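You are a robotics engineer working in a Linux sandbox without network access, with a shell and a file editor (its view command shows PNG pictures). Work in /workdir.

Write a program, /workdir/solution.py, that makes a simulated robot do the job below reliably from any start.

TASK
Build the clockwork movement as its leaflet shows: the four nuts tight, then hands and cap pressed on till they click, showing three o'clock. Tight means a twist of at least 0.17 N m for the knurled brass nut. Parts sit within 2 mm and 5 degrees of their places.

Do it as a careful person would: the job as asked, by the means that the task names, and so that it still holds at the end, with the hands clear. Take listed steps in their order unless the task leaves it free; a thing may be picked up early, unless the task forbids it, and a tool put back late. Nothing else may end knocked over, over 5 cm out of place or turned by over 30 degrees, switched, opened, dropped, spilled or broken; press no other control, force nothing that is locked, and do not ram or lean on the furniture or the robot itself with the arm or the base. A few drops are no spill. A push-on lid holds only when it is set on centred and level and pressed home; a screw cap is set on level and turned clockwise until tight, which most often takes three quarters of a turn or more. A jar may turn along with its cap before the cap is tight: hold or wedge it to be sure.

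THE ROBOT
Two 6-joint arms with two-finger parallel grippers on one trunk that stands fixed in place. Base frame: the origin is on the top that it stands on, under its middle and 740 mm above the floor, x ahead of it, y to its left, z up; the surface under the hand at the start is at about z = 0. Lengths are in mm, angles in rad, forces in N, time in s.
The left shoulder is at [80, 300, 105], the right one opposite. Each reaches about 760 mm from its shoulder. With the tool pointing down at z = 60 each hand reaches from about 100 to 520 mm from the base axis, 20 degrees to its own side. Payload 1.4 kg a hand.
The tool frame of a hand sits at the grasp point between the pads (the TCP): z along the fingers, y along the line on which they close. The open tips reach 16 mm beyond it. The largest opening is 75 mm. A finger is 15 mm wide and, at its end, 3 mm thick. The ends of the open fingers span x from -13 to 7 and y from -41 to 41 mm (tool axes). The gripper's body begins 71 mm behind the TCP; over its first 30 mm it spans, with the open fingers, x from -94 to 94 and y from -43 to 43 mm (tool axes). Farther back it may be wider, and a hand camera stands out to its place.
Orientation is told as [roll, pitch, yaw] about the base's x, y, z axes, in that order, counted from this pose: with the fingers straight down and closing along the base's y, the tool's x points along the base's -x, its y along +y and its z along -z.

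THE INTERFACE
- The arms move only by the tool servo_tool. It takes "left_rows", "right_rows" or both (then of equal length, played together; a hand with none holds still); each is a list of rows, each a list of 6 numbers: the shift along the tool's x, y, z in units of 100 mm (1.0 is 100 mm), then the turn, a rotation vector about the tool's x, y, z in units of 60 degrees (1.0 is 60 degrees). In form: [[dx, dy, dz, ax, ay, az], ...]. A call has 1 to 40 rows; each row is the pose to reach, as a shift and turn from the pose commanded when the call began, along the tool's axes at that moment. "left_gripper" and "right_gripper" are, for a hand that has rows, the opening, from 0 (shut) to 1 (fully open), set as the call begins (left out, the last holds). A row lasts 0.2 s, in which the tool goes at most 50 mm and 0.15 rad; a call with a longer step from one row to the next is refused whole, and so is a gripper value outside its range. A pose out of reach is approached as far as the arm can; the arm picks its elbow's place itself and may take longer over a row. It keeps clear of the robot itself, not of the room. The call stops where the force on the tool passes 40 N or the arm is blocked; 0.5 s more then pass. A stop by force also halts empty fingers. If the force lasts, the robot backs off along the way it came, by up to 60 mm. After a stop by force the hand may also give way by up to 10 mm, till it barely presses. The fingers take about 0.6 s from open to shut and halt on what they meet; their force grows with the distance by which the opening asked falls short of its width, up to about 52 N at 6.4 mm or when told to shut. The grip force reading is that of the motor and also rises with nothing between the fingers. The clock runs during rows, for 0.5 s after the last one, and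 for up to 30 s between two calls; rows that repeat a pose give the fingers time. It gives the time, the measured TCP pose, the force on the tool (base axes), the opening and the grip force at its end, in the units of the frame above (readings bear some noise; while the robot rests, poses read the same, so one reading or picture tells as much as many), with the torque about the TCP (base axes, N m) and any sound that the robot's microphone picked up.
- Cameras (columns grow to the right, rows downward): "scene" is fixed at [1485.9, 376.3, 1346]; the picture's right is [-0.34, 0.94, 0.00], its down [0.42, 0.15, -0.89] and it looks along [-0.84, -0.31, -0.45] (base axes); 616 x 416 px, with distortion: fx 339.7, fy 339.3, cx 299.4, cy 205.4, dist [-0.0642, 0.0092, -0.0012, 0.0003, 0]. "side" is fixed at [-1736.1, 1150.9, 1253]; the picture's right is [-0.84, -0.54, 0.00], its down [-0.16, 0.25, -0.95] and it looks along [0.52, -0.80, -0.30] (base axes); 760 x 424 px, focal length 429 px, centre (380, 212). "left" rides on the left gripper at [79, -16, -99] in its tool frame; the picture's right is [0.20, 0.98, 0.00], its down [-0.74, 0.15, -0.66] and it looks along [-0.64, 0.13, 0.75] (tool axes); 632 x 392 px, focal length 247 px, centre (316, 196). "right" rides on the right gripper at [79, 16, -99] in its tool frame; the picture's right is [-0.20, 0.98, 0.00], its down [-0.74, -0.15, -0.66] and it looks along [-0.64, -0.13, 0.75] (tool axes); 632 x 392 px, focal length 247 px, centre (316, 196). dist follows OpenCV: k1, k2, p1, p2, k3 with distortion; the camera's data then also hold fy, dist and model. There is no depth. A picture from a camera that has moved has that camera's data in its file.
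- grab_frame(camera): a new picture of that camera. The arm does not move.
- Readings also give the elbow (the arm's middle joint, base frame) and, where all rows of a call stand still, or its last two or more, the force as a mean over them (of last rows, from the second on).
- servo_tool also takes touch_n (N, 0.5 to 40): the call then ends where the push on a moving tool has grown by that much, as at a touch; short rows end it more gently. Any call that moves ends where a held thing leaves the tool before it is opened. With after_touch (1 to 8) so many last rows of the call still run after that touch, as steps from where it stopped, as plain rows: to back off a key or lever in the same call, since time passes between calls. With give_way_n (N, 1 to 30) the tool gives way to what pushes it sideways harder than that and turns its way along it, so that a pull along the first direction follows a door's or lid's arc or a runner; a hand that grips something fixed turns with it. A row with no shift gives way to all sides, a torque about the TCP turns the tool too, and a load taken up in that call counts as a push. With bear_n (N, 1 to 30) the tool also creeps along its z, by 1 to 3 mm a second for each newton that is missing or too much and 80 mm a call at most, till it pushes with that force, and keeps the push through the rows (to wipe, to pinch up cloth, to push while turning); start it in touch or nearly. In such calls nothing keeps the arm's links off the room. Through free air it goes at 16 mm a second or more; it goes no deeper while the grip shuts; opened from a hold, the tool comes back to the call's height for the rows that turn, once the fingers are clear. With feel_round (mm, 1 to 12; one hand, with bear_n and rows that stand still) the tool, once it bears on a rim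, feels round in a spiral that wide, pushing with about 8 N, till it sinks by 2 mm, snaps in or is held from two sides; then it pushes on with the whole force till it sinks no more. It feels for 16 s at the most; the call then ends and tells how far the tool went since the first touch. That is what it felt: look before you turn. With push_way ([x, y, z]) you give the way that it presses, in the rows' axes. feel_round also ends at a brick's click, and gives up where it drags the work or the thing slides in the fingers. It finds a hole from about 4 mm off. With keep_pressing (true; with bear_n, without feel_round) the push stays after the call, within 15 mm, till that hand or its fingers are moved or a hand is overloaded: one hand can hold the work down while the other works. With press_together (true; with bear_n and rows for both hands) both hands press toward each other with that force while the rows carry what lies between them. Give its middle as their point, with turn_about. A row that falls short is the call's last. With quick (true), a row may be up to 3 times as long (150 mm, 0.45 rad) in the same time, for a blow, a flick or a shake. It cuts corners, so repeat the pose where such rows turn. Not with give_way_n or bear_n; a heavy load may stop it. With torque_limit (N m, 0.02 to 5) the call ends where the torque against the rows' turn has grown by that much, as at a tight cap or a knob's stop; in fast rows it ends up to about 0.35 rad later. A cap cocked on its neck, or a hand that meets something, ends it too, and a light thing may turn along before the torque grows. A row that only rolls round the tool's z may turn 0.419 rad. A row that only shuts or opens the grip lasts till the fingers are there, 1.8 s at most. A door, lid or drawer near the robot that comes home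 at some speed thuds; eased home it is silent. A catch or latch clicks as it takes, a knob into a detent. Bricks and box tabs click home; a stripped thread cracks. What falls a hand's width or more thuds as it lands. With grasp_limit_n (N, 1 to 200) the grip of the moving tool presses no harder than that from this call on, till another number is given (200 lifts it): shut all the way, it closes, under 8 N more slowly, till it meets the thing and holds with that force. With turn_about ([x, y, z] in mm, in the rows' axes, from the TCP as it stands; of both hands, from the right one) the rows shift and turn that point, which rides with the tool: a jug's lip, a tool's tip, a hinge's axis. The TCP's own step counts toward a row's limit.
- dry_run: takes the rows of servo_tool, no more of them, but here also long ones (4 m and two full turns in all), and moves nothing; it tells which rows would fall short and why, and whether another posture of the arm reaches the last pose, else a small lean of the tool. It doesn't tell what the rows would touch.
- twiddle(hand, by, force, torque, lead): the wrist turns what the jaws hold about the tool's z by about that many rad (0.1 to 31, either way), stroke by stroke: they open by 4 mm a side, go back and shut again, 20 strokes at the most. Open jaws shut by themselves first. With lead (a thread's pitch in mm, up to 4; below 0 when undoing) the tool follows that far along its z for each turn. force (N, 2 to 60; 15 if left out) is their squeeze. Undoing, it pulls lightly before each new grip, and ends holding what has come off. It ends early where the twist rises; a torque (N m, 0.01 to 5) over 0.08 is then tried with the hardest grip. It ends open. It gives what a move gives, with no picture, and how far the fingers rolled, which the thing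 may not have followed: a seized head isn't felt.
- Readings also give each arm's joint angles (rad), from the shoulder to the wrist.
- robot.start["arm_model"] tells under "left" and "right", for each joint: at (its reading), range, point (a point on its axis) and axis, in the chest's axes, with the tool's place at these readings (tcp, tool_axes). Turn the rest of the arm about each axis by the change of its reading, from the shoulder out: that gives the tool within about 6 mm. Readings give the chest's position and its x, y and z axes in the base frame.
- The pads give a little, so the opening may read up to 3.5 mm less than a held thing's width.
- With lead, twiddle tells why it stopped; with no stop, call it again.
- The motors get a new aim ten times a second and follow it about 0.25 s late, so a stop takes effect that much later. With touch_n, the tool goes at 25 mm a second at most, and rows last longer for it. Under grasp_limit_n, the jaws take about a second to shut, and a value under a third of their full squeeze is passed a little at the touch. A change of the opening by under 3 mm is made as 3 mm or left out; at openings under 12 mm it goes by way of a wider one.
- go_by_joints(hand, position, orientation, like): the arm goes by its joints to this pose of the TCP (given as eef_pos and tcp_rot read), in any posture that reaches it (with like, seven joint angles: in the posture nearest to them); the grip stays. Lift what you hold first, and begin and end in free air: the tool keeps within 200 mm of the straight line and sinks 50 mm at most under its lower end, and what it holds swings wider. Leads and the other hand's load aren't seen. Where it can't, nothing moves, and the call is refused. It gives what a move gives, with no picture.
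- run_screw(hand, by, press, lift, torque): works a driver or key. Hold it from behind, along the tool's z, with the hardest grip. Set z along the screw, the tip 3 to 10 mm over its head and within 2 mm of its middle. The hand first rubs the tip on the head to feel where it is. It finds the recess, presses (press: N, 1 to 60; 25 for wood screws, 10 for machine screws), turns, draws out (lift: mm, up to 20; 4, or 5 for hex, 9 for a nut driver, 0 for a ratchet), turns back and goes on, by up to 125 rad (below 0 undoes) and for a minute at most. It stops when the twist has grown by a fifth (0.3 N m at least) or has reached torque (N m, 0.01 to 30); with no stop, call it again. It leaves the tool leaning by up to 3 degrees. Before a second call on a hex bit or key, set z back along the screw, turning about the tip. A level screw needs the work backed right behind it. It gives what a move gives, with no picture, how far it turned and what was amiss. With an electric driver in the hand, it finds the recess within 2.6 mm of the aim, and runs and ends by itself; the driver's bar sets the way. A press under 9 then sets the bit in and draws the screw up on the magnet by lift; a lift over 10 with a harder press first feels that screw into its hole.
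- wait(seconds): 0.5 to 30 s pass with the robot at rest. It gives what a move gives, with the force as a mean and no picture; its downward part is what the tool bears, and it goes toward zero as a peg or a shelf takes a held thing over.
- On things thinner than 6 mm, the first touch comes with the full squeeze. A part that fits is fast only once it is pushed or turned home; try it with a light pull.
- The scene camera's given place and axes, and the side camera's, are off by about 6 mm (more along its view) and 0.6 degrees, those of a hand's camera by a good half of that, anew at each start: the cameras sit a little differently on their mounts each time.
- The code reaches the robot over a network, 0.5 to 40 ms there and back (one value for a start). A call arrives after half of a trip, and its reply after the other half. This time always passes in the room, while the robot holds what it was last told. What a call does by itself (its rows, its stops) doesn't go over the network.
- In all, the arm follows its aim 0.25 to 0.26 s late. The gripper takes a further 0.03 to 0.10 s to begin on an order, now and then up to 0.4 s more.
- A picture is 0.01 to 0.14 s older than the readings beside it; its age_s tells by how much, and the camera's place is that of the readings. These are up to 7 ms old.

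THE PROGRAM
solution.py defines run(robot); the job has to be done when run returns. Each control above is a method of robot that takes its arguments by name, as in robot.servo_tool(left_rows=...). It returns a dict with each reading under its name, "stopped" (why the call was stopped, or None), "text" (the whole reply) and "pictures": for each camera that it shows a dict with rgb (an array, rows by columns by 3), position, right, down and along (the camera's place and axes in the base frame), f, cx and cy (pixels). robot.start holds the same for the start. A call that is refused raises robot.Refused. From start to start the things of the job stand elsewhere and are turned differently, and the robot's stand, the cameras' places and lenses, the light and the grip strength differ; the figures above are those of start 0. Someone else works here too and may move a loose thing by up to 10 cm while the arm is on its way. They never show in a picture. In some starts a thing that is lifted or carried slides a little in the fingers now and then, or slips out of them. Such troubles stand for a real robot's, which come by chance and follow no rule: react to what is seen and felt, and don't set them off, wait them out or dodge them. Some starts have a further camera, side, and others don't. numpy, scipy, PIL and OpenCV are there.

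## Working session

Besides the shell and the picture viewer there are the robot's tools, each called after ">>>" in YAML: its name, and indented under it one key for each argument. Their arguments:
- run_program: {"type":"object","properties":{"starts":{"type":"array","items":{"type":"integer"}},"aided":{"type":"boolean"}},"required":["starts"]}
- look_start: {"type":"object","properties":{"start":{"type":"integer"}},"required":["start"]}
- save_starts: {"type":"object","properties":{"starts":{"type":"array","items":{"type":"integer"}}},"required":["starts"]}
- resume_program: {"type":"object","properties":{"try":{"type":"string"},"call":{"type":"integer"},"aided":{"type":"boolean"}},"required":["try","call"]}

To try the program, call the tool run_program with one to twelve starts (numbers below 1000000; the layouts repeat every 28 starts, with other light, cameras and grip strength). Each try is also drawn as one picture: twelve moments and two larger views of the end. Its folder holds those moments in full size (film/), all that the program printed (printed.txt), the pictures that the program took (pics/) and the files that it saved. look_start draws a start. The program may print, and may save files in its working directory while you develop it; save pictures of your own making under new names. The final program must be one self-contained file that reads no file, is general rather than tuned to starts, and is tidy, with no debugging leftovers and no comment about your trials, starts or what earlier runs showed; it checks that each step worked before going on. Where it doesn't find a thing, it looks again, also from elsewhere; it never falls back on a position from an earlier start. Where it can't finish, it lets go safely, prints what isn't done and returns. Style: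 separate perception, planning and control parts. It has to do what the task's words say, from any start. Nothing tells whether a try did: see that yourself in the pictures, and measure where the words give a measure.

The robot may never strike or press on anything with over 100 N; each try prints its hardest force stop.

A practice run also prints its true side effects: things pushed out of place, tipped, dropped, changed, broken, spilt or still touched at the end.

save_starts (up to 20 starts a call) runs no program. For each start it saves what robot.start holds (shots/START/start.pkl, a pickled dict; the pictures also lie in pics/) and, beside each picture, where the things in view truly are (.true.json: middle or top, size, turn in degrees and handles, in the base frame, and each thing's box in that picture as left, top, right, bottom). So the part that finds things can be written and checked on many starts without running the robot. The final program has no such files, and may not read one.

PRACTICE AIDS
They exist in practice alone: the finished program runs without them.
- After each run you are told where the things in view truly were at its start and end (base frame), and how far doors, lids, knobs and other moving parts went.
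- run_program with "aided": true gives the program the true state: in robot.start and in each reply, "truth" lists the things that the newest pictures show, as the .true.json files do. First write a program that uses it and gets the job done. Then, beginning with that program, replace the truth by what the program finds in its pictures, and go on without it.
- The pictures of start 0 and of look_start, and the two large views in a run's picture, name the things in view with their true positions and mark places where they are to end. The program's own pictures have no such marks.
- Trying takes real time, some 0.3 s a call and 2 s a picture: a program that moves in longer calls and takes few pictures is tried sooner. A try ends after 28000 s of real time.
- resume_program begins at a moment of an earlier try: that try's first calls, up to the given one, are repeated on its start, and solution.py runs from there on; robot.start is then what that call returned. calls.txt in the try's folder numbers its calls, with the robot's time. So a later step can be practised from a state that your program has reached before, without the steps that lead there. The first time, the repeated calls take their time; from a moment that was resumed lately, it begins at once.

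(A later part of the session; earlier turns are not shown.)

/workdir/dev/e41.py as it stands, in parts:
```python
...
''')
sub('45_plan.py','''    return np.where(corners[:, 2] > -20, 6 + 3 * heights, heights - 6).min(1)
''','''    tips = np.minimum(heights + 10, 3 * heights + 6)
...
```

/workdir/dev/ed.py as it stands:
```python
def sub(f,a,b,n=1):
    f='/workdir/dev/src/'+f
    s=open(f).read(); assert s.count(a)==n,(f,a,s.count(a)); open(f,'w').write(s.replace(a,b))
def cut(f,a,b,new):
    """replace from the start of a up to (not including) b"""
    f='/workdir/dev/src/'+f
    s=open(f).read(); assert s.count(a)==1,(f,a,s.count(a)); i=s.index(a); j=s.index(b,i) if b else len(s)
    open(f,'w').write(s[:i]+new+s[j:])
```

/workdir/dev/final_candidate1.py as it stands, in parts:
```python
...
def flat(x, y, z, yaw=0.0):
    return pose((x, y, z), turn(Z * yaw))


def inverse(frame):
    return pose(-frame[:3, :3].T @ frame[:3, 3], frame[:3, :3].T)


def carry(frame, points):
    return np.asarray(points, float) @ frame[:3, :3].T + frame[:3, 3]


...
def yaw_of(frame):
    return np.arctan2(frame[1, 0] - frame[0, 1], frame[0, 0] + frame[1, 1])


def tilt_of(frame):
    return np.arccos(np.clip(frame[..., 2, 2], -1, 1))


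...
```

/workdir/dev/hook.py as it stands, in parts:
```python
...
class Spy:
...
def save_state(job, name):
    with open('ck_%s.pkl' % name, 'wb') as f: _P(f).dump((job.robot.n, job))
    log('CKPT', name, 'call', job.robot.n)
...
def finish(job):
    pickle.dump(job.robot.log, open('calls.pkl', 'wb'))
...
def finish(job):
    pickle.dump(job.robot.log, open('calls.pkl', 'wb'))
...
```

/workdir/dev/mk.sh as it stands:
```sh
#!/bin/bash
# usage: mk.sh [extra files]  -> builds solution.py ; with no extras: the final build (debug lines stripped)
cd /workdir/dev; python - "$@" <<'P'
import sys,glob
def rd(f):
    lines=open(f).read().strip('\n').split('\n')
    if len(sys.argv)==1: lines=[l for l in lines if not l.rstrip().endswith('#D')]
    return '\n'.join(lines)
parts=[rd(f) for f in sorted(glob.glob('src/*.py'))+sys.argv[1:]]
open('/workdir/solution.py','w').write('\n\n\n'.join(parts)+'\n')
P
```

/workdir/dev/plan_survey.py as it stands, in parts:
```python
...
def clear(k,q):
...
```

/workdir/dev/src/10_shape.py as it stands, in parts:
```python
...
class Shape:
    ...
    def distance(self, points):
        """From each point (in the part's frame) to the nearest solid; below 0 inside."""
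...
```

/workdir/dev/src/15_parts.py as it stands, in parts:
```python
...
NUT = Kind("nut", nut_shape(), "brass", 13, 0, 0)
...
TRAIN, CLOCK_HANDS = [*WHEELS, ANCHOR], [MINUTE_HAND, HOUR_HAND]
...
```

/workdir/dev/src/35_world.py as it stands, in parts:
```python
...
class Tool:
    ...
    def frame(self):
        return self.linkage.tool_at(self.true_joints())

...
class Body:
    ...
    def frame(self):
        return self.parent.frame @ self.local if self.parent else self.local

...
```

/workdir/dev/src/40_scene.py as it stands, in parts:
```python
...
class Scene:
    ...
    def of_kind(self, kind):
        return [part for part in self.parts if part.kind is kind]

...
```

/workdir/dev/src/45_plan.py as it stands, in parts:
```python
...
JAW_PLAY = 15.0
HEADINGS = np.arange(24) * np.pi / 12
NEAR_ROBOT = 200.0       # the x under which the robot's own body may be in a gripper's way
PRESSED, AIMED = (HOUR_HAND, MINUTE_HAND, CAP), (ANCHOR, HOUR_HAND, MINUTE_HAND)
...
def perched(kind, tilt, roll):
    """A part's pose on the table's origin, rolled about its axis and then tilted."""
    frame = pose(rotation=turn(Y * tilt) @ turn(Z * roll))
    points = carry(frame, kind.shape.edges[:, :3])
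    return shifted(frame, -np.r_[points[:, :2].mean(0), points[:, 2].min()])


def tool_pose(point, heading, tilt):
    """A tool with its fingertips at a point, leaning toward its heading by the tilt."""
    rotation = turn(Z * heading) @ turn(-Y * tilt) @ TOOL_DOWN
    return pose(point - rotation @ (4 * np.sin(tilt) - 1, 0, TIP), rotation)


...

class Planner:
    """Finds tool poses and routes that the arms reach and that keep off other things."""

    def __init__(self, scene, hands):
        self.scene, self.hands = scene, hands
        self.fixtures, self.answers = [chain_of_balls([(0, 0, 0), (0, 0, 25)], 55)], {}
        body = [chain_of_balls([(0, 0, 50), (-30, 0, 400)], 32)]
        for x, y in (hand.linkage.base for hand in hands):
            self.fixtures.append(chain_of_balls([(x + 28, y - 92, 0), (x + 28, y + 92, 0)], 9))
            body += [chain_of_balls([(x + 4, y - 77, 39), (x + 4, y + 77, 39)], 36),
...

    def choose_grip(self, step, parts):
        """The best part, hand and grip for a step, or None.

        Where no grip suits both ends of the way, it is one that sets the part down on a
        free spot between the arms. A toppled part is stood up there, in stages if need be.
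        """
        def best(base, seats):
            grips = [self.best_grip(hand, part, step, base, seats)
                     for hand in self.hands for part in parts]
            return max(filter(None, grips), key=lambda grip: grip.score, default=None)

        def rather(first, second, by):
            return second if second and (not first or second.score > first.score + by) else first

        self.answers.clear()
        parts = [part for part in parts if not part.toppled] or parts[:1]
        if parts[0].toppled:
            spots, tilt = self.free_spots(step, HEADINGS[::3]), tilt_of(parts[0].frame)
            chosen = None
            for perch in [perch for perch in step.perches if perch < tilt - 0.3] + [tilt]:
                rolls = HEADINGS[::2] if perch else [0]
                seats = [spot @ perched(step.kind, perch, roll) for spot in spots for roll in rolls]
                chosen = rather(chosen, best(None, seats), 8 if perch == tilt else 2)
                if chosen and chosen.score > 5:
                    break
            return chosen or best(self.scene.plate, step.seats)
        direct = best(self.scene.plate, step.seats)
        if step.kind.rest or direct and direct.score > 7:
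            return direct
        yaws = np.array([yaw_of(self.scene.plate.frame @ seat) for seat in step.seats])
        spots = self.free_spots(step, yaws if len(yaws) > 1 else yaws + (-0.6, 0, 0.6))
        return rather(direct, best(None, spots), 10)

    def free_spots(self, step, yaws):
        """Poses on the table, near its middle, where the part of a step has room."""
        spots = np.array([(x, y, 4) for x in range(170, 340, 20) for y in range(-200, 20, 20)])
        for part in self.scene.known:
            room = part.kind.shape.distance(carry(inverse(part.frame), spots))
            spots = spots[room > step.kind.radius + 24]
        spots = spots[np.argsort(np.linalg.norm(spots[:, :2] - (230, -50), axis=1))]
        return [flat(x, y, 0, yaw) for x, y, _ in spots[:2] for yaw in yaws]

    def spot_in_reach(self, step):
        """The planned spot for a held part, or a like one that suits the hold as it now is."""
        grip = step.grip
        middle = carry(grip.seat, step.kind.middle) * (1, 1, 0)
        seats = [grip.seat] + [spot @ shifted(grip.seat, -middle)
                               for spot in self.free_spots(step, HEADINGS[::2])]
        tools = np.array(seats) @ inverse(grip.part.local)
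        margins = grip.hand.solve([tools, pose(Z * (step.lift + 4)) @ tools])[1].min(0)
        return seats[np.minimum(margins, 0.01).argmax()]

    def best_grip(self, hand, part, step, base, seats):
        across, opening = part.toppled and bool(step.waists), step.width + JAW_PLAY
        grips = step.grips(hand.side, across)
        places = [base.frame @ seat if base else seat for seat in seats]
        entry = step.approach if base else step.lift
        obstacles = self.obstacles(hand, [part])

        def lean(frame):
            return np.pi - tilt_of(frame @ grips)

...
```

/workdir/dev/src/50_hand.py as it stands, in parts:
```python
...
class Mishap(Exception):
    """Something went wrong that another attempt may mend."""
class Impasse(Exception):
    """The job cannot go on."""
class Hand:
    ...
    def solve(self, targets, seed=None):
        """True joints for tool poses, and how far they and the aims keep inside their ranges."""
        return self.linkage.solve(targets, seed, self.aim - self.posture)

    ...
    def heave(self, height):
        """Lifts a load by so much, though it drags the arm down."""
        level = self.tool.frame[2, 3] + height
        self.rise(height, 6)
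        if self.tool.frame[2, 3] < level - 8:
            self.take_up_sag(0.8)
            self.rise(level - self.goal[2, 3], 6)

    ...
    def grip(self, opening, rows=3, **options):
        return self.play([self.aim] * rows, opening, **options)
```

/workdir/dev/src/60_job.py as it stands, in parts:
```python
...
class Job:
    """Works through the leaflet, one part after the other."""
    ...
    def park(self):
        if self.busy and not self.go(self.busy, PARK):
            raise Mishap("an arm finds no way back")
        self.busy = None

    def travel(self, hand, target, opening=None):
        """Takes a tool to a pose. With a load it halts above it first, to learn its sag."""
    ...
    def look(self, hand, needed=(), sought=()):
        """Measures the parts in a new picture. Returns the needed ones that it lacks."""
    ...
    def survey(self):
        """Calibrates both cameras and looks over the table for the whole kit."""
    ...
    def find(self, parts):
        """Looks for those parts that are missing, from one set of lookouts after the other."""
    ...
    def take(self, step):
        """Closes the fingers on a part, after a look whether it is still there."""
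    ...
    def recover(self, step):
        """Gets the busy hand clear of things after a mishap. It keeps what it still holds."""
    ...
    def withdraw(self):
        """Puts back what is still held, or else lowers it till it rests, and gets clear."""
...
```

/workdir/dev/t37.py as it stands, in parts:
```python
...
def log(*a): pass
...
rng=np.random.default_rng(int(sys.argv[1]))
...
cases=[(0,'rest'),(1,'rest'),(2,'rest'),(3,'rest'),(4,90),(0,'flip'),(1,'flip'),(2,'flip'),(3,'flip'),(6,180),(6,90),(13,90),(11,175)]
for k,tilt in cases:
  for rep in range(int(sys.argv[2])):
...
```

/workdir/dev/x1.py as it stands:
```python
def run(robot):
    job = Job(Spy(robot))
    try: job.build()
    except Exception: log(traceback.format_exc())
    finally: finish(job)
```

View /tmp/a.png

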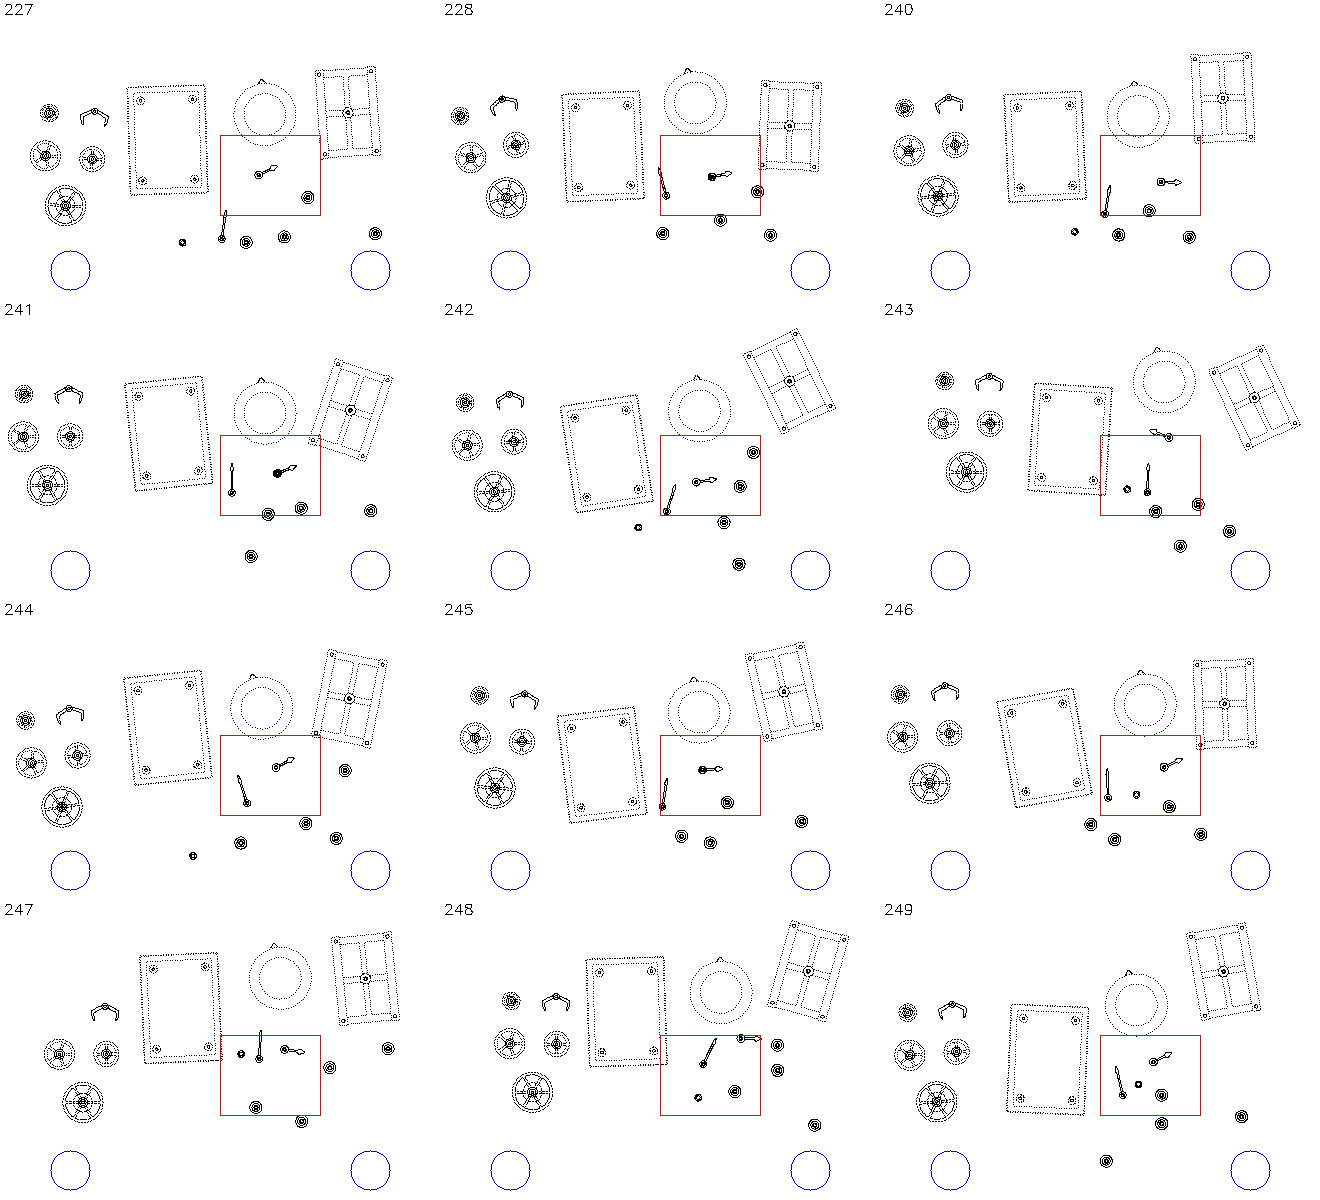

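View /workdir/start0/pics/000_scene.png

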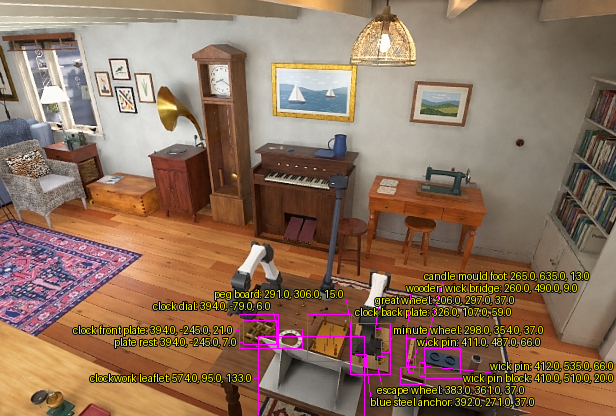

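```bash
cd /workdir/dev; cat > e42.py <<'E'
from ed import *
cut('45_plan.py','    def free_spots(','    def spot_in_reach','''    def free_spots(self, step, yaws):
        """Poses on two spots of the table, near its middle, where a step's part has most room."""
        spots = np.array([(x, y, 4) for x in range(170, 340, 10) for y in range(-200, 20, 10)])
        room = np.min([part.kind.shape.distance(carry(inverse(part.frame), spots))
                       for part in self.scene.known], axis=0) - step.kind.radius
        cost = np.linalg.norm(spots[:, :2] - (230, -50), axis=1) + 15 * np.maximum(24 - room, 0)
        cost[room < 5], chosen = np.inf, []
        while len(chosen) < 2 and np.isfinite(cost.min()):
            chosen.append(spots[cost.argmin()])
            cost[np.linalg.norm(spots - chosen[-1], axis=1) < 35] = np.inf
        return [flat(x, y, 0, yaw) for x, y, _ in chosen for yaw in yaws]

''')
E
python e42.py; ./mk.sh hook.py x1.py; sed -i 's/^for k,tilt in cases:/for k,tilt in cases[int(sys.argv[3]):int(sys.argv[4])]:/' t37.py; (timeout 560 python t37.py 2 3 0 5 > /tmp/r1.txt &  timeout 560 python t37.py 3 3 5 9 > /tmp/r2.txt; wait); cat /tmp/r1.txt /tmp/r2.txt | cut -c1-100
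```

```text
great wheel rest [239. 259.]
      left ASIDE room 7.0 lean 12/9 score 13.4 tilt 19 -> 0 tip [-2.  3. 46.] 5s
great wheel rest [243. 301.]
      left ASIDE room 6.9 lean 10/9 score 12.6 tilt 19 -> 0 tip [ 1. -3. 25.] 6s
great wheel rest [216. 286.]
      left ASIDE room 6.9 lean 12/9 score 12.7 tilt 19 -> 0 tip [-2. -1. 25.] 7s
minute wheel rest [238. 302.]
      left ASIDE room 7.0 lean 22/18 score 11.4 tilt 38 -> 0 tip [ 3.  1. 46.] 6s
minute wheel rest [183. 323.]
      left ASIDE room 6.9 lean 38/0 score 9.1 tilt 38 -> 0 tip [-3.  1. 32.] 5s
minute wheel rest [290. -47.]
      left ASIDE room 7.0 lean 20/18 score 10.9 tilt 38 -> 0 tip [ 1. -3. 46.] 4s
small wheel rest [379. 316.]
      left ASIDE room 5.3 lean 27/24 score 9.0 tilt 54 -> 54 tip [-0. -1. 44.] 8s
      right ASIDE room 7.0 lean 27/28 score 10.0 tilt 54 -> 0 tip [-2.  1. 43.] 3s
small wheel rest [273. 256.]
      left ASIDE room 6.9 lean 20/37 score 8.7 tilt 54 -> 0 tip [-3.  2. 47.] 6s
small wheel rest [277. 261.]
      left ASIDE room 6.9 lean 27/28 score 10.4 tilt 54 -> 0 tip [-2.  0. 44.] 2s
escape wheel rest [253. 215.]
      left ASIDE room 5.2 lean 35/37 score 7.3 tilt 71 -> 0 tip [-4.  0. 47.] 1s
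escape wheel rest [329. 289.]
      left ASIDE room 5.2 lean 35/37 score 7.0 tilt 71 -> 0 tip [ 2. -3. 47.] 1s
escape wheel rest [301. 315.]
      left ASIDE room 6.5 lean 36/41 score 6.1 tilt 71 -> 0 tip [-2.  3. 47.] 2s
anchor 90 [283. 297.]
      left ASIDE room 7.1 lean 2/2 score 14.0 tilt 90 -> 90 tip [ 5. -0. 15.] 2s
      right ASIDE room 6.1 lean 2/2 score 13.7 tilt 90 -> 90 tip [ 2.  0. 50.] 2s
      right ASIDE room 6.8 lean 3/3 score 14.4 tilt 90 -> 90 tip [ 2.  0. 50.] 2s
      right ASIDE room 6.8 lean 3/3 score 14.6 tilt 90 -> 90 tip [ 2.  0. 50.] 3s
      right ASIDE room 6.8 lean 3/3 score 14.6 tilt 90 -> 90 tip [ 2.  0. 50.] 2s
anchor 90 [361. 316.]
      left ASIDE room 6.8 lean 3/3 score 14.0 tilt 90 -> 90 tip [ 2.  0. 50.] 1s
      right ASIDE room 6.8 lean 3/3 score 14.1 tilt 90 -> 90 tip [ 2.  0. 50.] 3s
      right ASIDE room 6.8 lean 3/3 score 14.6 tilt 90 -> 90 tip [ 2.  0. 50.] 2s
      right ASIDE room 6.8 lean 3/3 score 14.6 tilt 90 -> 90 tip [ 2.  0. 50.] 3s
      right ASIDE room 6.8 lean 3/3 score 14.6 tilt 90 -> 90 tip [ 2.  0. 50.] 2s
anchor 90 [337. 295.]
      left ASIDE room 6.9 lean 3/3 score 13.6 tilt 90 -> 90 tip [ 2. -0. 18.] 2s
      right ASIDE room 6.1 lean 2/2 score 13.7 tilt 90 -> 90 tip [ 2.  0. 50.] 2s
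      right ASIDE room 6.8 lean 3/3 score 14.4 tilt 90 -> 90 tip [ 2.  0. 50.] 2s
      right ASIDE room 6.8 lean 3/3 score 14.6 tilt 90 -> 90 tip [ 2.  0. 50.] 3s
      right ASIDE room 6.8 lean 3/3 score 14.6 tilt 90 -> 90 tip [ 2.  0. 50.] 2s
great wheel flip [224. 254.]
      left ASIDE room 6.9 lean 19/21 score 10.2 tilt 131 -> 131 tip [ 0. -0. 51.] 13s
      right ASIDE room 6.9 lean 17/16 score 12.1 tilt 131 -> 131 tip [-0. -0. 51.] 19s
      right ASIDE room 6.9 lean 18/16 score 12.0 tilt 131 -> 131 tip [-1.  0. 51.] 10s
      right ASIDE room 5.6 lean 12/12 score 11.6 tilt 131 -> 131 tip [ 0. -0. 51.] 19s
      right ASIDE room 6.9 lean 17/16 score 12.0 tilt 131 -> 131 tip [ 0.  1. 51.] 10s
great wheel flip [170. 320.]
      left ASIDE room 5.4 lean 44/53 score 4.9 tilt 131 -> 34 tip [-1. -2. 30.] 17s
      right ASIDE room 7.0 lean 11/9 score 12.7 tilt 19 -> 0 tip [ 2.  3. 46.] 4s
great wheel flip [220. 265.]
      left ASIDE room 6.3 lean 44/53 score 5.6 tilt 131 -> 34 tip [-1.  2. 30.] 2s
      right ASIDE room 6.9 lean 11/9 score 13.0 tilt 19 -> 0 tip [-2. -2. 25.] 3s
minute wheel flip [194. 273.]
      left ASIDE room 7.0 lean 33/48 score 6.6 tilt 127 -> 53 tip [-2. -1. 44.] 3s
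      right ASIDE room 7.0 lean 20/18 score 11.0 tilt 38 -> 0 tip [ 2. -2. 46.] 3s
minute wheel flip [211. 234.]
      left ASIDE room -8.7 lean 17/12 score -3.9 tilt 127 -> 127 tip [ 0. -0. 51.] 17s
      right ASIDE room 5.6 lean 40/43 score 5.3 tilt 127 -> 53 tip [ 2.  0. 37.] 2s
      right ASIDE room 7.0 lean 21/23 score 11.6 tilt 38 -> 0 tip [ 1. -1. 42.] 2s
minute wheel flip [209. 316.]
      left ASIDE room 7.0 lean 40/50 score 6.6 tilt 127 -> 38 tip [-2.  2. 37.] 1s
      right ASIDE room 7.0 lean 20/18 score 11.0 tilt 38 -> 0 tip [ 3.  1. 46.] 4s
small wheel flip [219. 276.]
      left ASIDE room 7.0 lean 37/38 score 9.1 tilt 127 -> 54 tip [-1. -2. 44.] 2s
      right ASIDE room 7.0 lean 28/28 score 10.0 tilt 54 -> 0 tip [-2. -1. 43.] 3s
small wheel flip [284.  -2.]
      left ASIDE room 7.0 lean 40/36 score 7.7 tilt 127 -> 54 tip [-2.  1. 10.] 4s
      right ASIDE room 7.0 lean 27/28 score 9.8 tilt 54 -> 0 tip [ 1.  2. 43.] 7s
small wheel flip [258. 296.]
      left ASIDE room 7.1 lean 36/38 score 8.0 tilt 127 -> 54 tip [-2. -4. 47.] 3s
      right ASIDE room 7.0 lean 27/28 score 9.9 tilt 54 -> 0 tip [-1. -2. 43.] 3s
escape wheel flip [341. 310.]
      left ASIDE room 7.0 lean 17/34 score 9.1 tilt 122 -> 71 tip [ 0.  3. 12.] 2s
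      right ASIDE room 6.7 lean 35/37 score 7.2 tilt 71 -> 0 tip [ 2.  3. 47.] 1s
escape wheel flip [304. -10.]
      left ASIDE room 7.1 lean 27/25 score 9.4 tilt 122 -> 71 tip [-4. -2. 15.] 4s
      right ASIDE room 6.7 lean 36/37 score 8.0 tilt 71 -> 0 tip [-2.  3. 47.] 2s
escape wheel flip [293. 306.]
      left ASIDE room 6.1 lean 26/25 score 9.9 tilt 122 -> 71 tip [-1. -1. 50.] 2s
      right ASIDE room 6.7 lean 34/37 score 7.2 tilt 71 -> 0 tip [-2.  3. 47.] 1s
```

```bash
cd /workdir/dev; cat > e43.py <<'E'
from ed import *
cut('45_plan.py','    def choose_grip(self, step, parts):','    def free_spots(','''    def choose_grip(self, step, parts):
        """The best part, hand and grip for a step, or None.

        Where no grip suits both ends of the way, it is one that sets the part down on a
        free spot between the arms.
        """
        self.answers.clear()
        upright = [part for part in parts if not part.toppled]
        if not upright:
            return self.grip_to_right(step, parts[0])
        direct = self.best_of(step, upright, self.scene.plate, step.seats)
        if step.kind.rest or direct and direct.score > 7:
            return direct
        yaws = np.array([yaw_of(self.scene.plate.frame @ seat) for seat in step.seats])
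        spots = self.free_spots(step, yaws if len(yaws) > 1 else yaws + (-0.6, 0, 0.6))
        return rather(direct, self.best_of(step, upright, None, spots), 10)

    def grip_to_right(self, step, part):
        """A grip that sets a toppled part on a free spot, as nearly upright as the arms can."""
        spots, tilt, chosen = self.free_spots(step, HEADINGS[::3]), tilt_of(part.frame), None
        as_it_lies = max(8, 24 - np.linalg.norm(part.frame[:2, 3] - MIDDLE) / 12)
        options = [(perch, 2) for perch in step.perches if perch < tilt - 0.3]
        for perch, handicap in options + [(tilt, as_it_lies)]:
            rolls = HEADINGS[::2] if perch else [0]
            seats = [spot @ perched(step.kind, perch, roll) for spot in spots for roll in rolls]
            chosen = rather(chosen, self.best_of(step, [part], None, seats), handicap)
            if chosen and chosen.score > 5:
                break
        return chosen or self.best_of(step, [part], self.scene.plate, step.seats)

    def best_of(self, step, parts, base, seats):
        grips = [self.best_grip(hand, part, step, base, seats)
                 for hand in self.hands for part in parts]
        return max(filter(None, grips), key=lambda grip: grip.score, default=None)

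''')
sub('45_plan.py','''class Planner:
''','''def rather(first, second, by):
    """The second grip only where it is so much better than the first."""
    return second if second and (not first or second.score > first.score + by) else first


class Planner:
''')
sub('45_plan.py','spots[:, :2] - (230, -50), axis=1)','spots[:, :2] - MIDDLE, axis=1)')
sub('45_plan.py','''NEAR_ROBOT = 200.0 ''','''MIDDLE = (230, -50)      # of the table's part that both arms reach with ease
NEAR_ROBOT = 200.0 ''')
E
python e43.py; cat > x8.py <<'E'
def run(robot):
    job = Job(Spy(robot)); seed = int(abs(robot.start['left_eef_pos'][0]) * 10 + abs(robot.start['right_eef_pos'][2]) * 1000); rng = np.random.default_rng(seed)
    def true(part):
        T = [c[3]['truth'] for c in job.robot.log if c[1] == 'grab_frame'][-1]; T = T['things'] if isinstance(T, dict) else T
        T = [t for t in T if part.kind.name.split()[0] in t['name'] and 'mould' not in t['name']]; m = carry(part.frame, part.kind.middle)
        t = min(T, key=lambda t: np.linalg.norm(np.subtract(t['centre'], m)), default=None)
        return 'est %s tilt %.0f true %s' % (m.round(), np.degrees(tilt_of(part.frame)), t and (t['centre'], t['tilt']))
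    def guarded(step, f, *a):
        try:
            try: f(*a); return True
            except Mishap as m: log('MISHAP', job.robot.n, m); job.recover(step)
        except Mishap as m: log('MISHAP2', m)
    def fetch(step, part):
        step.grip = grip = job.planner.choose_grip(step, [part])
        if grip is None: raise Impasse('no grip')
        step.tried.append((grip.hand, grip.part.frame @ grip.tool)); log('GRIP', step.kind.name, grip.note, job.robot.n)
        job.take(step); grip.hand.heave(step.lift); job.look(grip.hand, [part])
    def drop(step):
        hand, part = step.grip.hand, step.grip.part
        spot = job.planner.free_spots(step, [0])[0][:3, 3]; off = spot[:2] - hand.linkage.base
        hd = np.arctan2(off[1], off[0]) + rng.uniform(-.5, .5); tilt = rng.uniform(*TILTS)
        for t in (tilt, tilt - 0.2, tilt - 0.4, tilt - 0.6):
            tool = tool_pose(spot + Z * (75 + 15 * (step.kind in TRAIN)), hd, t)
            if hand.solve(tool)[1] > 0.03: break
        job.travel(hand, tool)
        try: hand.grip(45)
        except Mishap: pass
        log('DROPPED', step.kind.name, 'tilt %.2f' % t, job.robot.n); raise Mishap('dropped on purpose')
    try:
        job.survey()
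        for k in PICK(rng):
            step = job.steps[k]; loose = job.scene.of_kind(step.kind); part = loose[(k - 6) % 4] if step.kind is NUT else loose[0]
            try:
                for _ in range(3):
                    job.find([part]); job.park()
                    if guarded(step, fetch, step, part): break
                if not step.grip.hand.held: continue
                guarded(step, drop, step)
                for n in range(6):
                    if not guarded(step, job.find, [part]): continue
                    log('FOUND', step.kind.name, part.sightings, true(part), job.robot.n); save_state(job, 'f%d' % job.robot.n)
                    if not part.toppled or not part.sightings: break
                    if guarded(step, fetch, step, part):
                        for _ in range(3):
                            if step.grip.hand.held: guarded(step, job.set_down, step, job.planner.spot_in_reach(step) if step.grip.base is None else job.planner.free_spots(step, [0])[0])
                    if step.grip.hand.held: guarded(step, job.leave, step.grip.hand)
            except Impasse as e: log('Impasse', e); job.withdraw()
        job.park(); log('FINISHED')
    except Exception: log(traceback.format_exc())
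    finally: finish(job)
TILTS = (0.9, 1.4)
PICK = lambda rng: (6, 7, 13, 8)
E
./mk.sh hook.py x8.py; timeout 300 python t37.py 2 3 4 5 | cut -c1-100; cat sum.sh
```

```text
anchor 90 [239. 259.]
      left ASIDE room 6.8 lean 3/3 score 13.5 tilt 90 -> 90 tip [ 2.  0. 50.] 2s
      right ASIDE room -3.7 lean 34/60 score -6.4 tilt 90 -> 0 tip [ 0.  0. 43.] 2s
anchor 90 [375. 245.]
      left ASIDE room 6.6 lean 7/7 score 11.1 tilt 90 -> 90 tip [ 2.  0. 50.] 2s
      right ASIDE room 4.2 lean 35/55 score 3.4 tilt 90 -> 0 tip [ 3. -0. 48.] 3s
anchor 90 [216. 286.]
      left ASIDE room 7.1 lean 3/3 score 14.1 tilt 90 -> 90 tip [ 5. -0. 15.] 2s
      left ASIDE room 4.8 lean 30/60 score 2.2 tilt 90 -> 0 tip [ 3. -0. 49.] 2s
#!/bin/bash
cd /workdir/runs; for d in $(ls -d $1_*); do echo "== $d"; grep -E "MISHAP|FINISHED|Error|Impasse|missing \['|  ! call|NEAR|stirred|pressed|ASIDE|dry " $d/log.txt | grep -v "'snap'" | sed -e 's/look \([0-9]*\).*| NEAR/look \1 NEAR/' | cut -c1-190 | head -${2:-16}; done
```

>>> run_program:
  starts: [228,240,241,245,246,249]
  aided: true

```text
start 228: the program ran to its end; ended at 63 s after 24 calls; force stops 0; side effects: none; picture: runs/036_start228/film.png
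truly, at the start (base frame, mm): clock back plate middle [307.0, 107.0, 59.0], turned -89.0 degrees; great wheel middle [210.0, 303.0, 37.0], turned -76.0 degrees; minute wheel middle [293.0, 372.0, 37.0], turned -76.0 degrees; small wheel middle [316.0, 281.0, 37.0], turned -76.0 degrees; escape wheel middle [377.0, 391.0, 37.0], turned -76.0 degrees; blue steel anchor middle [398.0, 304.0, 37.0], turned -76.0 degrees; clock front plate middle [338.0, -268.0, 21.0], turned -94.0 degrees; clock dial middle [394.0, -79.0, 6.0], turned -78.0 degrees; plate rest middle [338.0, -268.0, 7.0], turned -94.0 degrees; peg board middle [293.0, 324.0, 15.0], turned -76.0 degrees; wick pin middle [411.0, 487.0, 66.0], turned -90.0 degrees; wick pin block middle [410.0, 510.0, 20.0], turned 0.0 degrees; wick pin middle [412.0, 535.0, 66.0], turned -90.0 degrees; wooden wick bridge middle [260.0, 490.0, 9.0], turned -4.0 degrees; clockwork leaflet middle [574.0, 95.0, 133.0], turned -90.0 degrees; candle mould foot middle [265.0, 635.0, 13.0], turned -90.0 degrees
truly, at the end (base frame, mm): clock back plate middle [307.0, 107.0, 59.0], turned -89.0 degrees; great wheel middle [210.0, 303.0, 37.0], turned -76.0 degrees; minute wheel middle [293.0, 372.0, 37.0], turned -76.0 degrees; small wheel middle [316.0, 281.0, 37.0], turned -76.0 degrees; escape wheel middle [377.0, 391.0, 37.0], turned -76.0 degrees; blue steel anchor middle [398.0, 304.0, 37.0], turned -76.0 degrees; clock front plate middle [338.0, -268.0, 21.0], turned -94.0 degrees; clock dial middle [394.0, -79.0, 6.0], turned -78.0 degrees; peg board middle [293.0, 324.0, 15.0], turned -76.0 degrees; wick pin middle [411.0, 487.0, 66.0], turned -90.0 degrees; wooden wick bridge middle [260.0, 490.0, 9.0], turned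 -4.0 degrees; wick pin middle [412.0, 535.0, 66.0], turned -90.0 degrees; plate rest middle [338.0, -268.0, 7.0], turned -94.0 degrees; wick pin block middle [410.0, 510.0, 20.0], turned 0.0 degrees; candle mould foot middle [265.0, 635.0, 13.0], turned -90.0 degrees

start 240: the program ran to its end; ended at 64 s after 24 calls; force stops 0; side effects: none; picture: runs/036_start240/film.png
truly, at the start (base frame, mm): clock back plate middle [312.0, 108.0, 59.0], turned -88.0 degrees; great wheel middle [216.0, 323.0, 37.0], turned -83.0 degrees; minute wheel middle [307.0, 381.0, 37.0], turned -83.0 degrees; small wheel middle [318.0, 288.0, 37.0], turned -83.0 degrees; escape wheel middle [393.0, 389.0, 37.0], turned -83.0 degrees; blue steel anchor middle [402.0, 300.0, 37.0], turned -83.0 degrees; clock front plate middle [407.0, -248.0, 21.0], turned -88.0 degrees; clock dial middle [377.0, -78.0, 6.0], turned -83.0 degrees; plate rest middle [407.0, -248.0, 7.0], turned -88.0 degrees; peg board middle [300.0, 333.0, 15.0], turned -83.0 degrees; wick pin middle [411.0, 487.0, 66.0], turned -90.0 degrees; wick pin block middle [410.0, 510.0, 20.0], turned 0.0 degrees; wick pin middle [412.0, 535.0, 66.0], turned -90.0 degrees; wooden wick bridge middle [260.0, 490.0, 9.0], turned -4.0 degrees; clockwork leaflet middle [574.0, 95.0, 133.0], turned -90.0 degrees; candle mould foot middle [265.0, 635.0, 13.0], turned -90.0 degrees
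truly, at the end (base frame, mm): clock back plate middle [312.0, 108.0, 59.0], turned -88.0 degrees; great wheel middle [216.0, 323.0, 37.0], turned -83.0 degrees; minute wheel middle [307.0, 381.0, 37.0], turned -83.0 degrees; small wheel middle [318.0, 288.0, 37.0], turned -83.0 degrees; escape wheel middle [393.0, 389.0, 37.0], turned -83.0 degrees; blue steel anchor middle [402.0, 300.0, 37.0], turned -83.0 degrees; clock front plate middle [407.0, -248.0, 21.0], turned -88.0 degrees; clock dial middle [377.0, -78.0, 6.0], turned -83.0 degrees; peg board middle [300.0, 333.0, 15.0], turned -83.0 degrees; wick pin middle [411.0, 487.0, 66.0], turned -90.0 degrees; wooden wick bridge middle [260.0, 490.0, 9.0], turned -4.0 degrees; wick pin middle [412.0, 535.0, 66.0], turned -90.0 degrees; wick pin block middle [410.0, 510.0, 20.0], turned 0.0 degrees; plate rest middle [407.0, -248.0, 7.0], turned -88.0 degrees; candle mould foot middle [265.0, 635.0, 13.0], turned -90.0 degrees

start 241: the program ran to its end; ended at 63 s after 24 calls; force stops 0; side effects: none; picture: runs/036_start241/film.png
truly, at the start (base frame, mm): clock back plate middle [340.0, 105.0, 59.0], turned -84.0 degrees; great wheel middle [235.0, 347.0, 37.0], turned -89.0 degrees; minute wheel middle [331.0, 396.0, 37.0], turned -89.0 degrees; small wheel middle [333.0, 302.0, 37.0], turned -89.0 degrees; escape wheel middle [417.0, 396.0, 37.0], turned -89.0 degrees; blue steel anchor middle [418.0, 306.0, 37.0], turned -89.0 degrees; clock front plate middle [390.0, -257.0, 21.0], turned -108.0 degrees; clock dial middle [388.0, -86.0, 6.0], turned -83.0 degrees; plate rest middle [390.0, -257.0, 7.0], turned -108.0 degrees; peg board middle [320.0, 349.0, 15.0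], turned -89.0 degrees; wick pin middle [411.0, 487.0, 66.0], turned -90.0 degrees; wick pin block middle [410.0, 510.0, 20.0], turned 0.0 degrees; wick pin middle [412.0, 535.0, 66.0], turned -90.0 degrees; wooden wick bridge middle [260.0, 490.0, 9.0], turned -4.0 degrees; clockwork leaflet middle [574.0, 95.0, 133.0], turned -90.0 degrees; candle mould foot middle [265.0, 635.0, 13.0], turned -90.0 degrees
truly, at the end (base frame, mm): clock back plate middle [340.0, 105.0, 59.0], turned -84.0 degrees; great wheel middle [235.0, 347.0, 37.0], turned -89.0 degrees; minute wheel middle [331.0, 396.0, 37.0], turned -89.0 degrees; small wheel middle [333.0, 302.0, 37.0], turned -89.0 degrees; escape wheel middle [417.0, 396.0, 37.0], turned -89.0 degrees; blue steel anchor middle [418.0, 306.0, 37.0], turned -89.0 degrees; clock front plate middle [390.0, -257.0, 21.0], turned -108.0 degrees; clock dial middle [388.0, -86.0, 6.0], turned -83.0 degrees; peg board middle [320.0, 349.0, 15.0], turned -89.0 degrees; wick pin middle [411.0, 487.0, 66.0], turned -90.0 degrees; wooden wick bridge middle [260.0, 490.0, 9.0], turned -4.0 degrees; wick pin middle [412.0, 535.0, 66.0], turned -90.0 degrees; plate rest middle [390.0, -257.0, 7.0], turned -108.0 degrees; wick pin block middle [410.0, 510.0, 20.0], turned 0.0 degrees; candle mould foot middle [265.0, 635.0, 13.0], turned -90.0 degrees

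start 245: the program ran to its end; ended at 66 s after 24 calls; force stops 0; side effects: none; picture: runs/036_start245/film.png
truly, at the start (base frame, mm): clock back plate middle [273.0, 108.0, 59.0], turned -85.0 degrees; great wheel middle [234.0, 324.0, 37.0], turned -96.0 degrees; minute wheel middle [336.0, 360.0, 37.0], turned -96.0 degrees; small wheel middle [326.0, 267.0, 37.0], turned -96.0 degrees; escape wheel middle [421.0, 349.0, 37.0], turned -96.0 degrees; blue steel anchor middle [410.0, 259.0, 37.0], turned -96.0 degrees; clock front plate middle [407.0, -260.0, 21.0], turned -79.0 degrees; clock dial middle [378.0, -88.0, 6.0], turned -82.0 degrees; plate rest middle [407.0, -260.0, 7.0], turned -79.0 degrees; peg board middle [319.0, 315.0, 15.0], turned -96.0 degrees; wick pin middle [411.0, 487.0, 66.0], turned -90.0 degrees; wick pin block middle [410.0, 510.0, 20.0], turned 0.0 degrees; wick pin middle [412.0, 535.0, 66.0], turned -90.0 degrees; wooden wick bridge middle [260.0, 490.0, 9.0], turned -4.0 degrees; clockwork leaflet middle [574.0, 95.0, 133.0], turned -90.0 degrees; candle mould foot middle [265.0, 635.0, 13.0], turned -90.0 degrees
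truly, at the end (base frame, mm): clock back plate middle [273.0, 108.0, 59.0], turned -85.0 degrees; great wheel middle [234.0, 324.0, 37.0], turned -96.0 degrees; minute wheel middle [336.0, 360.0, 37.0], turned -96.0 degrees; small wheel middle [326.0, 267.0, 37.0], turned -96.0 degrees; escape wheel middle [421.0, 349.0, 37.0], turned -96.0 degrees; blue steel anchor middle [410.0, 259.0, 37.0], turned -96.0 degrees; clock front plate middle [407.0, -260.0, 21.0], turned -79.0 degrees; clock dial middle [378.0, -88.0, 6.0], turned -82.0 degrees; wick pin middle [411.0, 487.0, 66.0], turned -90.0 degrees; peg board middle [319.0, 315.0, 15.0], turned -96.0 degrees; wooden wick bridge middle [260.0, 490.0, 9.0], turned -4.0 degrees; wick pin middle [412.0, 535.0, 66.0], turned -90.0 degrees; wick pin block middle [410.0, 510.0, 20.0], turned 0.0 degrees; plate rest middle [407.0, -260.0, 7.0], turned -79.0 degrees; candle mould foot middle [265.0, 635.0, 13.0], turned -90.0 degrees

start 246: the program ran to its end; ended at 65 s after 24 calls; force stops 0; side effects: none; picture: runs/036_start246/film.png
truly, at the start (base frame, mm): clock back plate middle [302.0, 105.0, 59.0], turned -81.0 degrees; great wheel middle [236.0, 336.0, 37.0], turned -86.0 degrees; minute wheel middle [329.0, 389.0, 37.0], turned -86.0 degrees; small wheel middle [335.0, 295.0, 37.0], turned -86.0 degrees; escape wheel middle [415.0, 393.0, 37.0], turned -86.0 degrees; blue steel anchor middle [420.0, 303.0, 37.0], turned -86.0 degrees; clock front plate middle [383.0, -257.0, 21.0], turned -89.0 degrees; clock dial middle [389.0, -97.0, 6.0], turned -83.0 degrees; plate rest middle [383.0, -257.0, 7.0], turned -89.0 degrees; peg board middle [320.0, 341.0, 15.0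], turned -86.0 degrees; wick pin middle [411.0, 487.0, 66.0], turned -90.0 degrees; wick pin block middle [410.0, 510.0, 20.0], turned 0.0 degrees; wick pin middle [412.0, 535.0, 66.0], turned -90.0 degrees; wooden wick bridge middle [260.0, 490.0, 9.0], turned -4.0 degrees; clockwork leaflet middle [574.0, 95.0, 133.0], turned -90.0 degrees; candle mould foot middle [265.0, 635.0, 13.0], turned -90.0 degrees
truly, at the end (base frame, mm): clock back plate middle [302.0, 105.0, 59.0], turned -81.0 degrees; great wheel middle [236.0, 336.0, 37.0], turned -86.0 degrees; minute wheel middle [329.0, 389.0, 37.0], turned -86.0 degrees; small wheel middle [335.0, 295.0, 37.0], turned -86.0 degrees; escape wheel middle [415.0, 393.0, 37.0], turned -86.0 degrees; blue steel anchor middle [420.0, 303.0, 37.0], turned -86.0 degrees; clock front plate middle [383.0, -257.0, 21.0], turned -89.0 degrees; clock dial middle [389.0, -97.0, 6.0], turned -83.0 degrees; peg board middle [320.0, 341.0, 15.0], turned -86.0 degrees; wooden wick bridge middle [260.0, 490.0, 9.0], turned -4.0 degrees; wick pin middle [411.0, 487.0, 66.0], turned -90.0 degrees; wick pin middle [412.0, 535.0, 66.0], turned -90.0 degrees; plate rest middle [383.0, -257.0, 7.0], turned -89.0 degrees; wick pin block middle [410.0, 510.0, 20.0], turned 0.0 degrees; candle mould foot middle [265.0, 635.0, 13.0], turned -90.0 degrees

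start 249: the program ran to its end; ended at 64 s after 24 calls; force stops 0; side effects: none; picture: runs/036_start249/film.png
truly, at the start (base frame, mm): clock back plate middle [285.0, 101.0, 59.0], turned -94.0 degrees; great wheel middle [208.0, 325.0, 37.0], turned -87.0 degrees; minute wheel middle [302.0, 377.0, 37.0], turned -87.0 degrees; small wheel middle [307.0, 283.0, 37.0], turned -87.0 degrees; escape wheel middle [388.0, 379.0, 37.0], turned -87.0 degrees; blue steel anchor middle [392.0, 289.0, 37.0], turned -87.0 degrees; clock front plate middle [450.0, -256.0, 21.0], turned -81.0 degrees; clock dial middle [394.0, -79.0, 6.0], turned -78.0 degrees; plate rest middle [450.0, -256.0, 7.0], turned -81.0 degrees; peg board middle [292.0, 329.0, 15.0], turned -87.0 degrees; wick pin middle [411.0, 487.0, 66.0], turned -90.0 degrees; wick pin block middle [410.0, 510.0, 20.0], turned 0.0 degrees; wick pin middle [412.0, 535.0, 66.0], turned -90.0 degrees; wooden wick bridge middle [260.0, 490.0, 9.0], turned -4.0 degrees; clockwork leaflet middle [574.0, 95.0, 133.0], turned -90.0 degrees; candle mould foot middle [265.0, 635.0, 13.0], turned -90.0 degrees
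truly, at the end (base frame, mm): clock back plate middle [285.0, 101.0, 59.0], turned -94.0 degrees; great wheel middle [208.0, 325.0, 37.0], turned -87.0 degrees; minute wheel middle [302.0, 377.0, 37.0], turned -87.0 degrees; small wheel middle [307.0, 283.0, 37.0], turned -87.0 degrees; escape wheel middle [388.0, 379.0, 37.0], turned -87.0 degrees; blue steel anchor middle [392.0, 289.0, 37.0], turned -87.0 degrees; clock front plate middle [450.0, -256.0, 21.0], turned -81.0 degrees; clock dial middle [394.0, -79.0, 6.0], turned -78.0 degrees; peg board middle [292.0, 329.0, 15.0], turned -87.0 degrees; wick pin middle [411.0, 487.0, 66.0], turned -90.0 degrees; wooden wick bridge middle [260.0, 490.0, 9.0], turned -4.0 degrees; wick pin middle [412.0, 535.0, 66.0], turned -90.0 degrees; wick pin block middle [410.0, 510.0, 20.0], turned 0.0 degrees; candle mould foot middle [265.0, 635.0, 13.0], turned -90.0 degrees; plate rest middle [450.0, -256.0, 7.0], turned -81.0 degrees
```

```bash
cd /workdir/runs; tail -12 036_start228/log.txt | cut -c1-200
```

```text
    direct = self.best_of(step, upright, self.scene.plate, step.seats)
  File "solution.py", line 1654, in best_of
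    grips = [self.best_grip(hand, part, step, base, seats)
             ~~~~~~~~~~~~~~^^^^^^^^^^^^^^^^^^^^^^^^^^^^^^^
  File "solution.py", line 1723, in best_grip
    rooms[n] = room(part.frame, step.lift, n)
               ~~~~^^^^^^^^^^^^^^^^^^^^^^^^^^
  File "solution.py", line 1705, in room
    tool, own = frame @ grips[n], [balls_of(part.kind, frame)] * across
                                  ~~~~~~~~~~~~~~~~~~~~~~~~~~~~~^~~~~~~~
TypeError: can't multiply sequence by non-int of type 'numpy.bool'
```

```bash
cd /workdir/dev; python - <<'E'
from ed import *
sub('45_plan.py','across, opening = part.toppled and bool(step.waists), step.width + JAW_PLAY','across, opening = bool(part.toppled and step.waists), step.width + JAW_PLAY')
E
./mk.sh hook.py x8.py
```

```text
(no output)
```

>>> run_program:
  starts: [241,245]
  aided: true

```text
start 241: the program ran to its end; ended at 598 s after 372 calls; force stops 0; side effects: none; picture: runs/037_start241/film.png
truly, at the start (base frame, mm): clock back plate middle [340.0, 105.0, 59.0], turned -84.0 degrees; great wheel middle [235.0, 347.0, 37.0], turned -89.0 degrees; minute wheel middle [331.0, 396.0, 37.0], turned -89.0 degrees; small wheel middle [333.0, 302.0, 37.0], turned -89.0 degrees; escape wheel middle [417.0, 396.0, 37.0], turned -89.0 degrees; blue steel anchor middle [418.0, 306.0, 37.0], turned -89.0 degrees; clock front plate middle [390.0, -257.0, 21.0], turned -108.0 degrees; clock dial middle [388.0, -86.0, 6.0], turned -83.0 degrees; plate rest middle [390.0, -257.0, 7.0], turned -108.0 degrees; peg board middle [320.0, 349.0, 15.0], turned -89.0 degrees; wick pin middle [411.0, 487.0, 66.0], turned -90.0 degrees; wick pin block middle [410.0, 510.0, 20.0], turned 0.0 degrees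; wick pin middle [412.0, 535.0, 66.0], turned -90.0 degrees; wooden wick bridge middle [260.0, 490.0, 9.0], turned -4.0 degrees; clockwork leaflet middle [574.0, 95.0, 133.0], turned -90.0 degrees; candle mould foot middle [265.0, 635.0, 13.0], turned -90.0 degrees
truly, at the end (base frame, mm): clock back plate middle [340.0, 105.0, 59.0], turned -84.0 degrees; great wheel middle [235.0, 347.0, 37.0], turned -89.0 degrees; minute wheel middle [331.0, 396.0, 37.0], turned -89.0 degrees; small wheel middle [333.0, 302.0, 37.0], turned -89.0 degrees; escape wheel middle [417.0, 396.0, 37.0], turned -89.0 degrees; blue steel anchor middle [418.0, 306.0, 37.0], turned -89.0 degrees; clock front plate middle [390.0, -257.0, 21.0], turned -108.0 degrees; clock dial middle [388.0, -86.0, 6.0], turned -83.0 degrees; knurled brass nut middle [210.0, -90.0, 7.0], turned -55.0 degrees; knurled brass nut middle [179.0, -9.0, 7.0], turned -95.0 degrees; knurled brass nut middle [250.0, -73.0, 7.0], turned -83.0 degrees; knurled brass nut middle [190.0, -300.0, 7.0], turned -84.0 degrees; short hour hand middle [194.0, -90.0, 5.0], turned -103.0 degrees; long minute hand middle [249.0, -22.0, 4.0], turned -89.0 degrees; domed brass cap middle [270.0, -78.0, 6.0], turned -94.0 degrees; peg board middle [320.0, 349.0, 15.0], turned -89.0 degrees

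start 245: the program ran to its end; ended at 762 s after 493 calls; force stops 0; side effects: none; picture: runs/037_start245/film.png
truly, at the start (base frame, mm): clock back plate middle [273.0, 108.0, 59.0], turned -85.0 degrees; great wheel middle [234.0, 324.0, 37.0], turned -96.0 degrees; minute wheel middle [336.0, 360.0, 37.0], turned -96.0 degrees; small wheel middle [326.0, 267.0, 37.0], turned -96.0 degrees; escape wheel middle [421.0, 349.0, 37.0], turned -96.0 degrees; blue steel anchor middle [410.0, 259.0, 37.0], turned -96.0 degrees; clock front plate middle [407.0, -260.0, 21.0], turned -79.0 degrees; clock dial middle [378.0, -88.0, 6.0], turned -82.0 degrees; plate rest middle [407.0, -260.0, 7.0], turned -79.0 degrees; peg board middle [319.0, 315.0, 15.0], turned -96.0 degrees; wick pin middle [411.0, 487.0, 66.0], turned -90.0 degrees; wick pin block middle [410.0, 510.0, 20.0], turned 0.0 degrees; wick pin middle [412.0, 535.0, 66.0], turned -90.0 degrees; wooden wick bridge middle [260.0, 490.0, 9.0], turned -4.0 degrees; clockwork leaflet middle [574.0, 95.0, 133.0], turned -90.0 degrees; candle mould foot middle [265.0, 635.0, 13.0], turned -90.0 degrees
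truly, at the end (base frame, mm): clock back plate middle [273.0, 108.0, 59.0], turned -85.0 degrees; great wheel middle [234.0, 324.0, 37.0], turned -96.0 degrees; minute wheel middle [336.0, 360.0, 37.0], turned -96.0 degrees; small wheel middle [326.0, 267.0, 37.0], turned -96.0 degrees; escape wheel middle [421.0, 349.0, 37.0], turned -96.0 degrees; blue steel anchor middle [410.0, 259.0, 37.0], turned -96.0 degrees; clock front plate middle [407.0, -260.0, 21.0], turned -79.0 degrees; clock dial middle [378.0, -88.0, 6.0], turned -82.0 degrees; knurled brass nut middle [269.0, -71.0, 7.0], turned -128.0 degrees; knurled brass nut middle [182.0, -55.0, 7.0], turned 68.0 degrees; knurled brass nut middle [209.0, -99.0, 7.0], turned 170.0 degrees; short hour hand middle [252.0, -103.0, 5.0], turned -51.0 degrees; long minute hand middle [211.0, -15.0, 4.0], turned -101.0 degrees; domed brass cap middle [220.0, -80.0, 6.0], turned -88.0 degrees; wick pin middle [411.0, 487.0, 66.0], turned -90.0 degrees; peg board middle [319.0, 315.0, 15.0], turned -96.0 degrees
```

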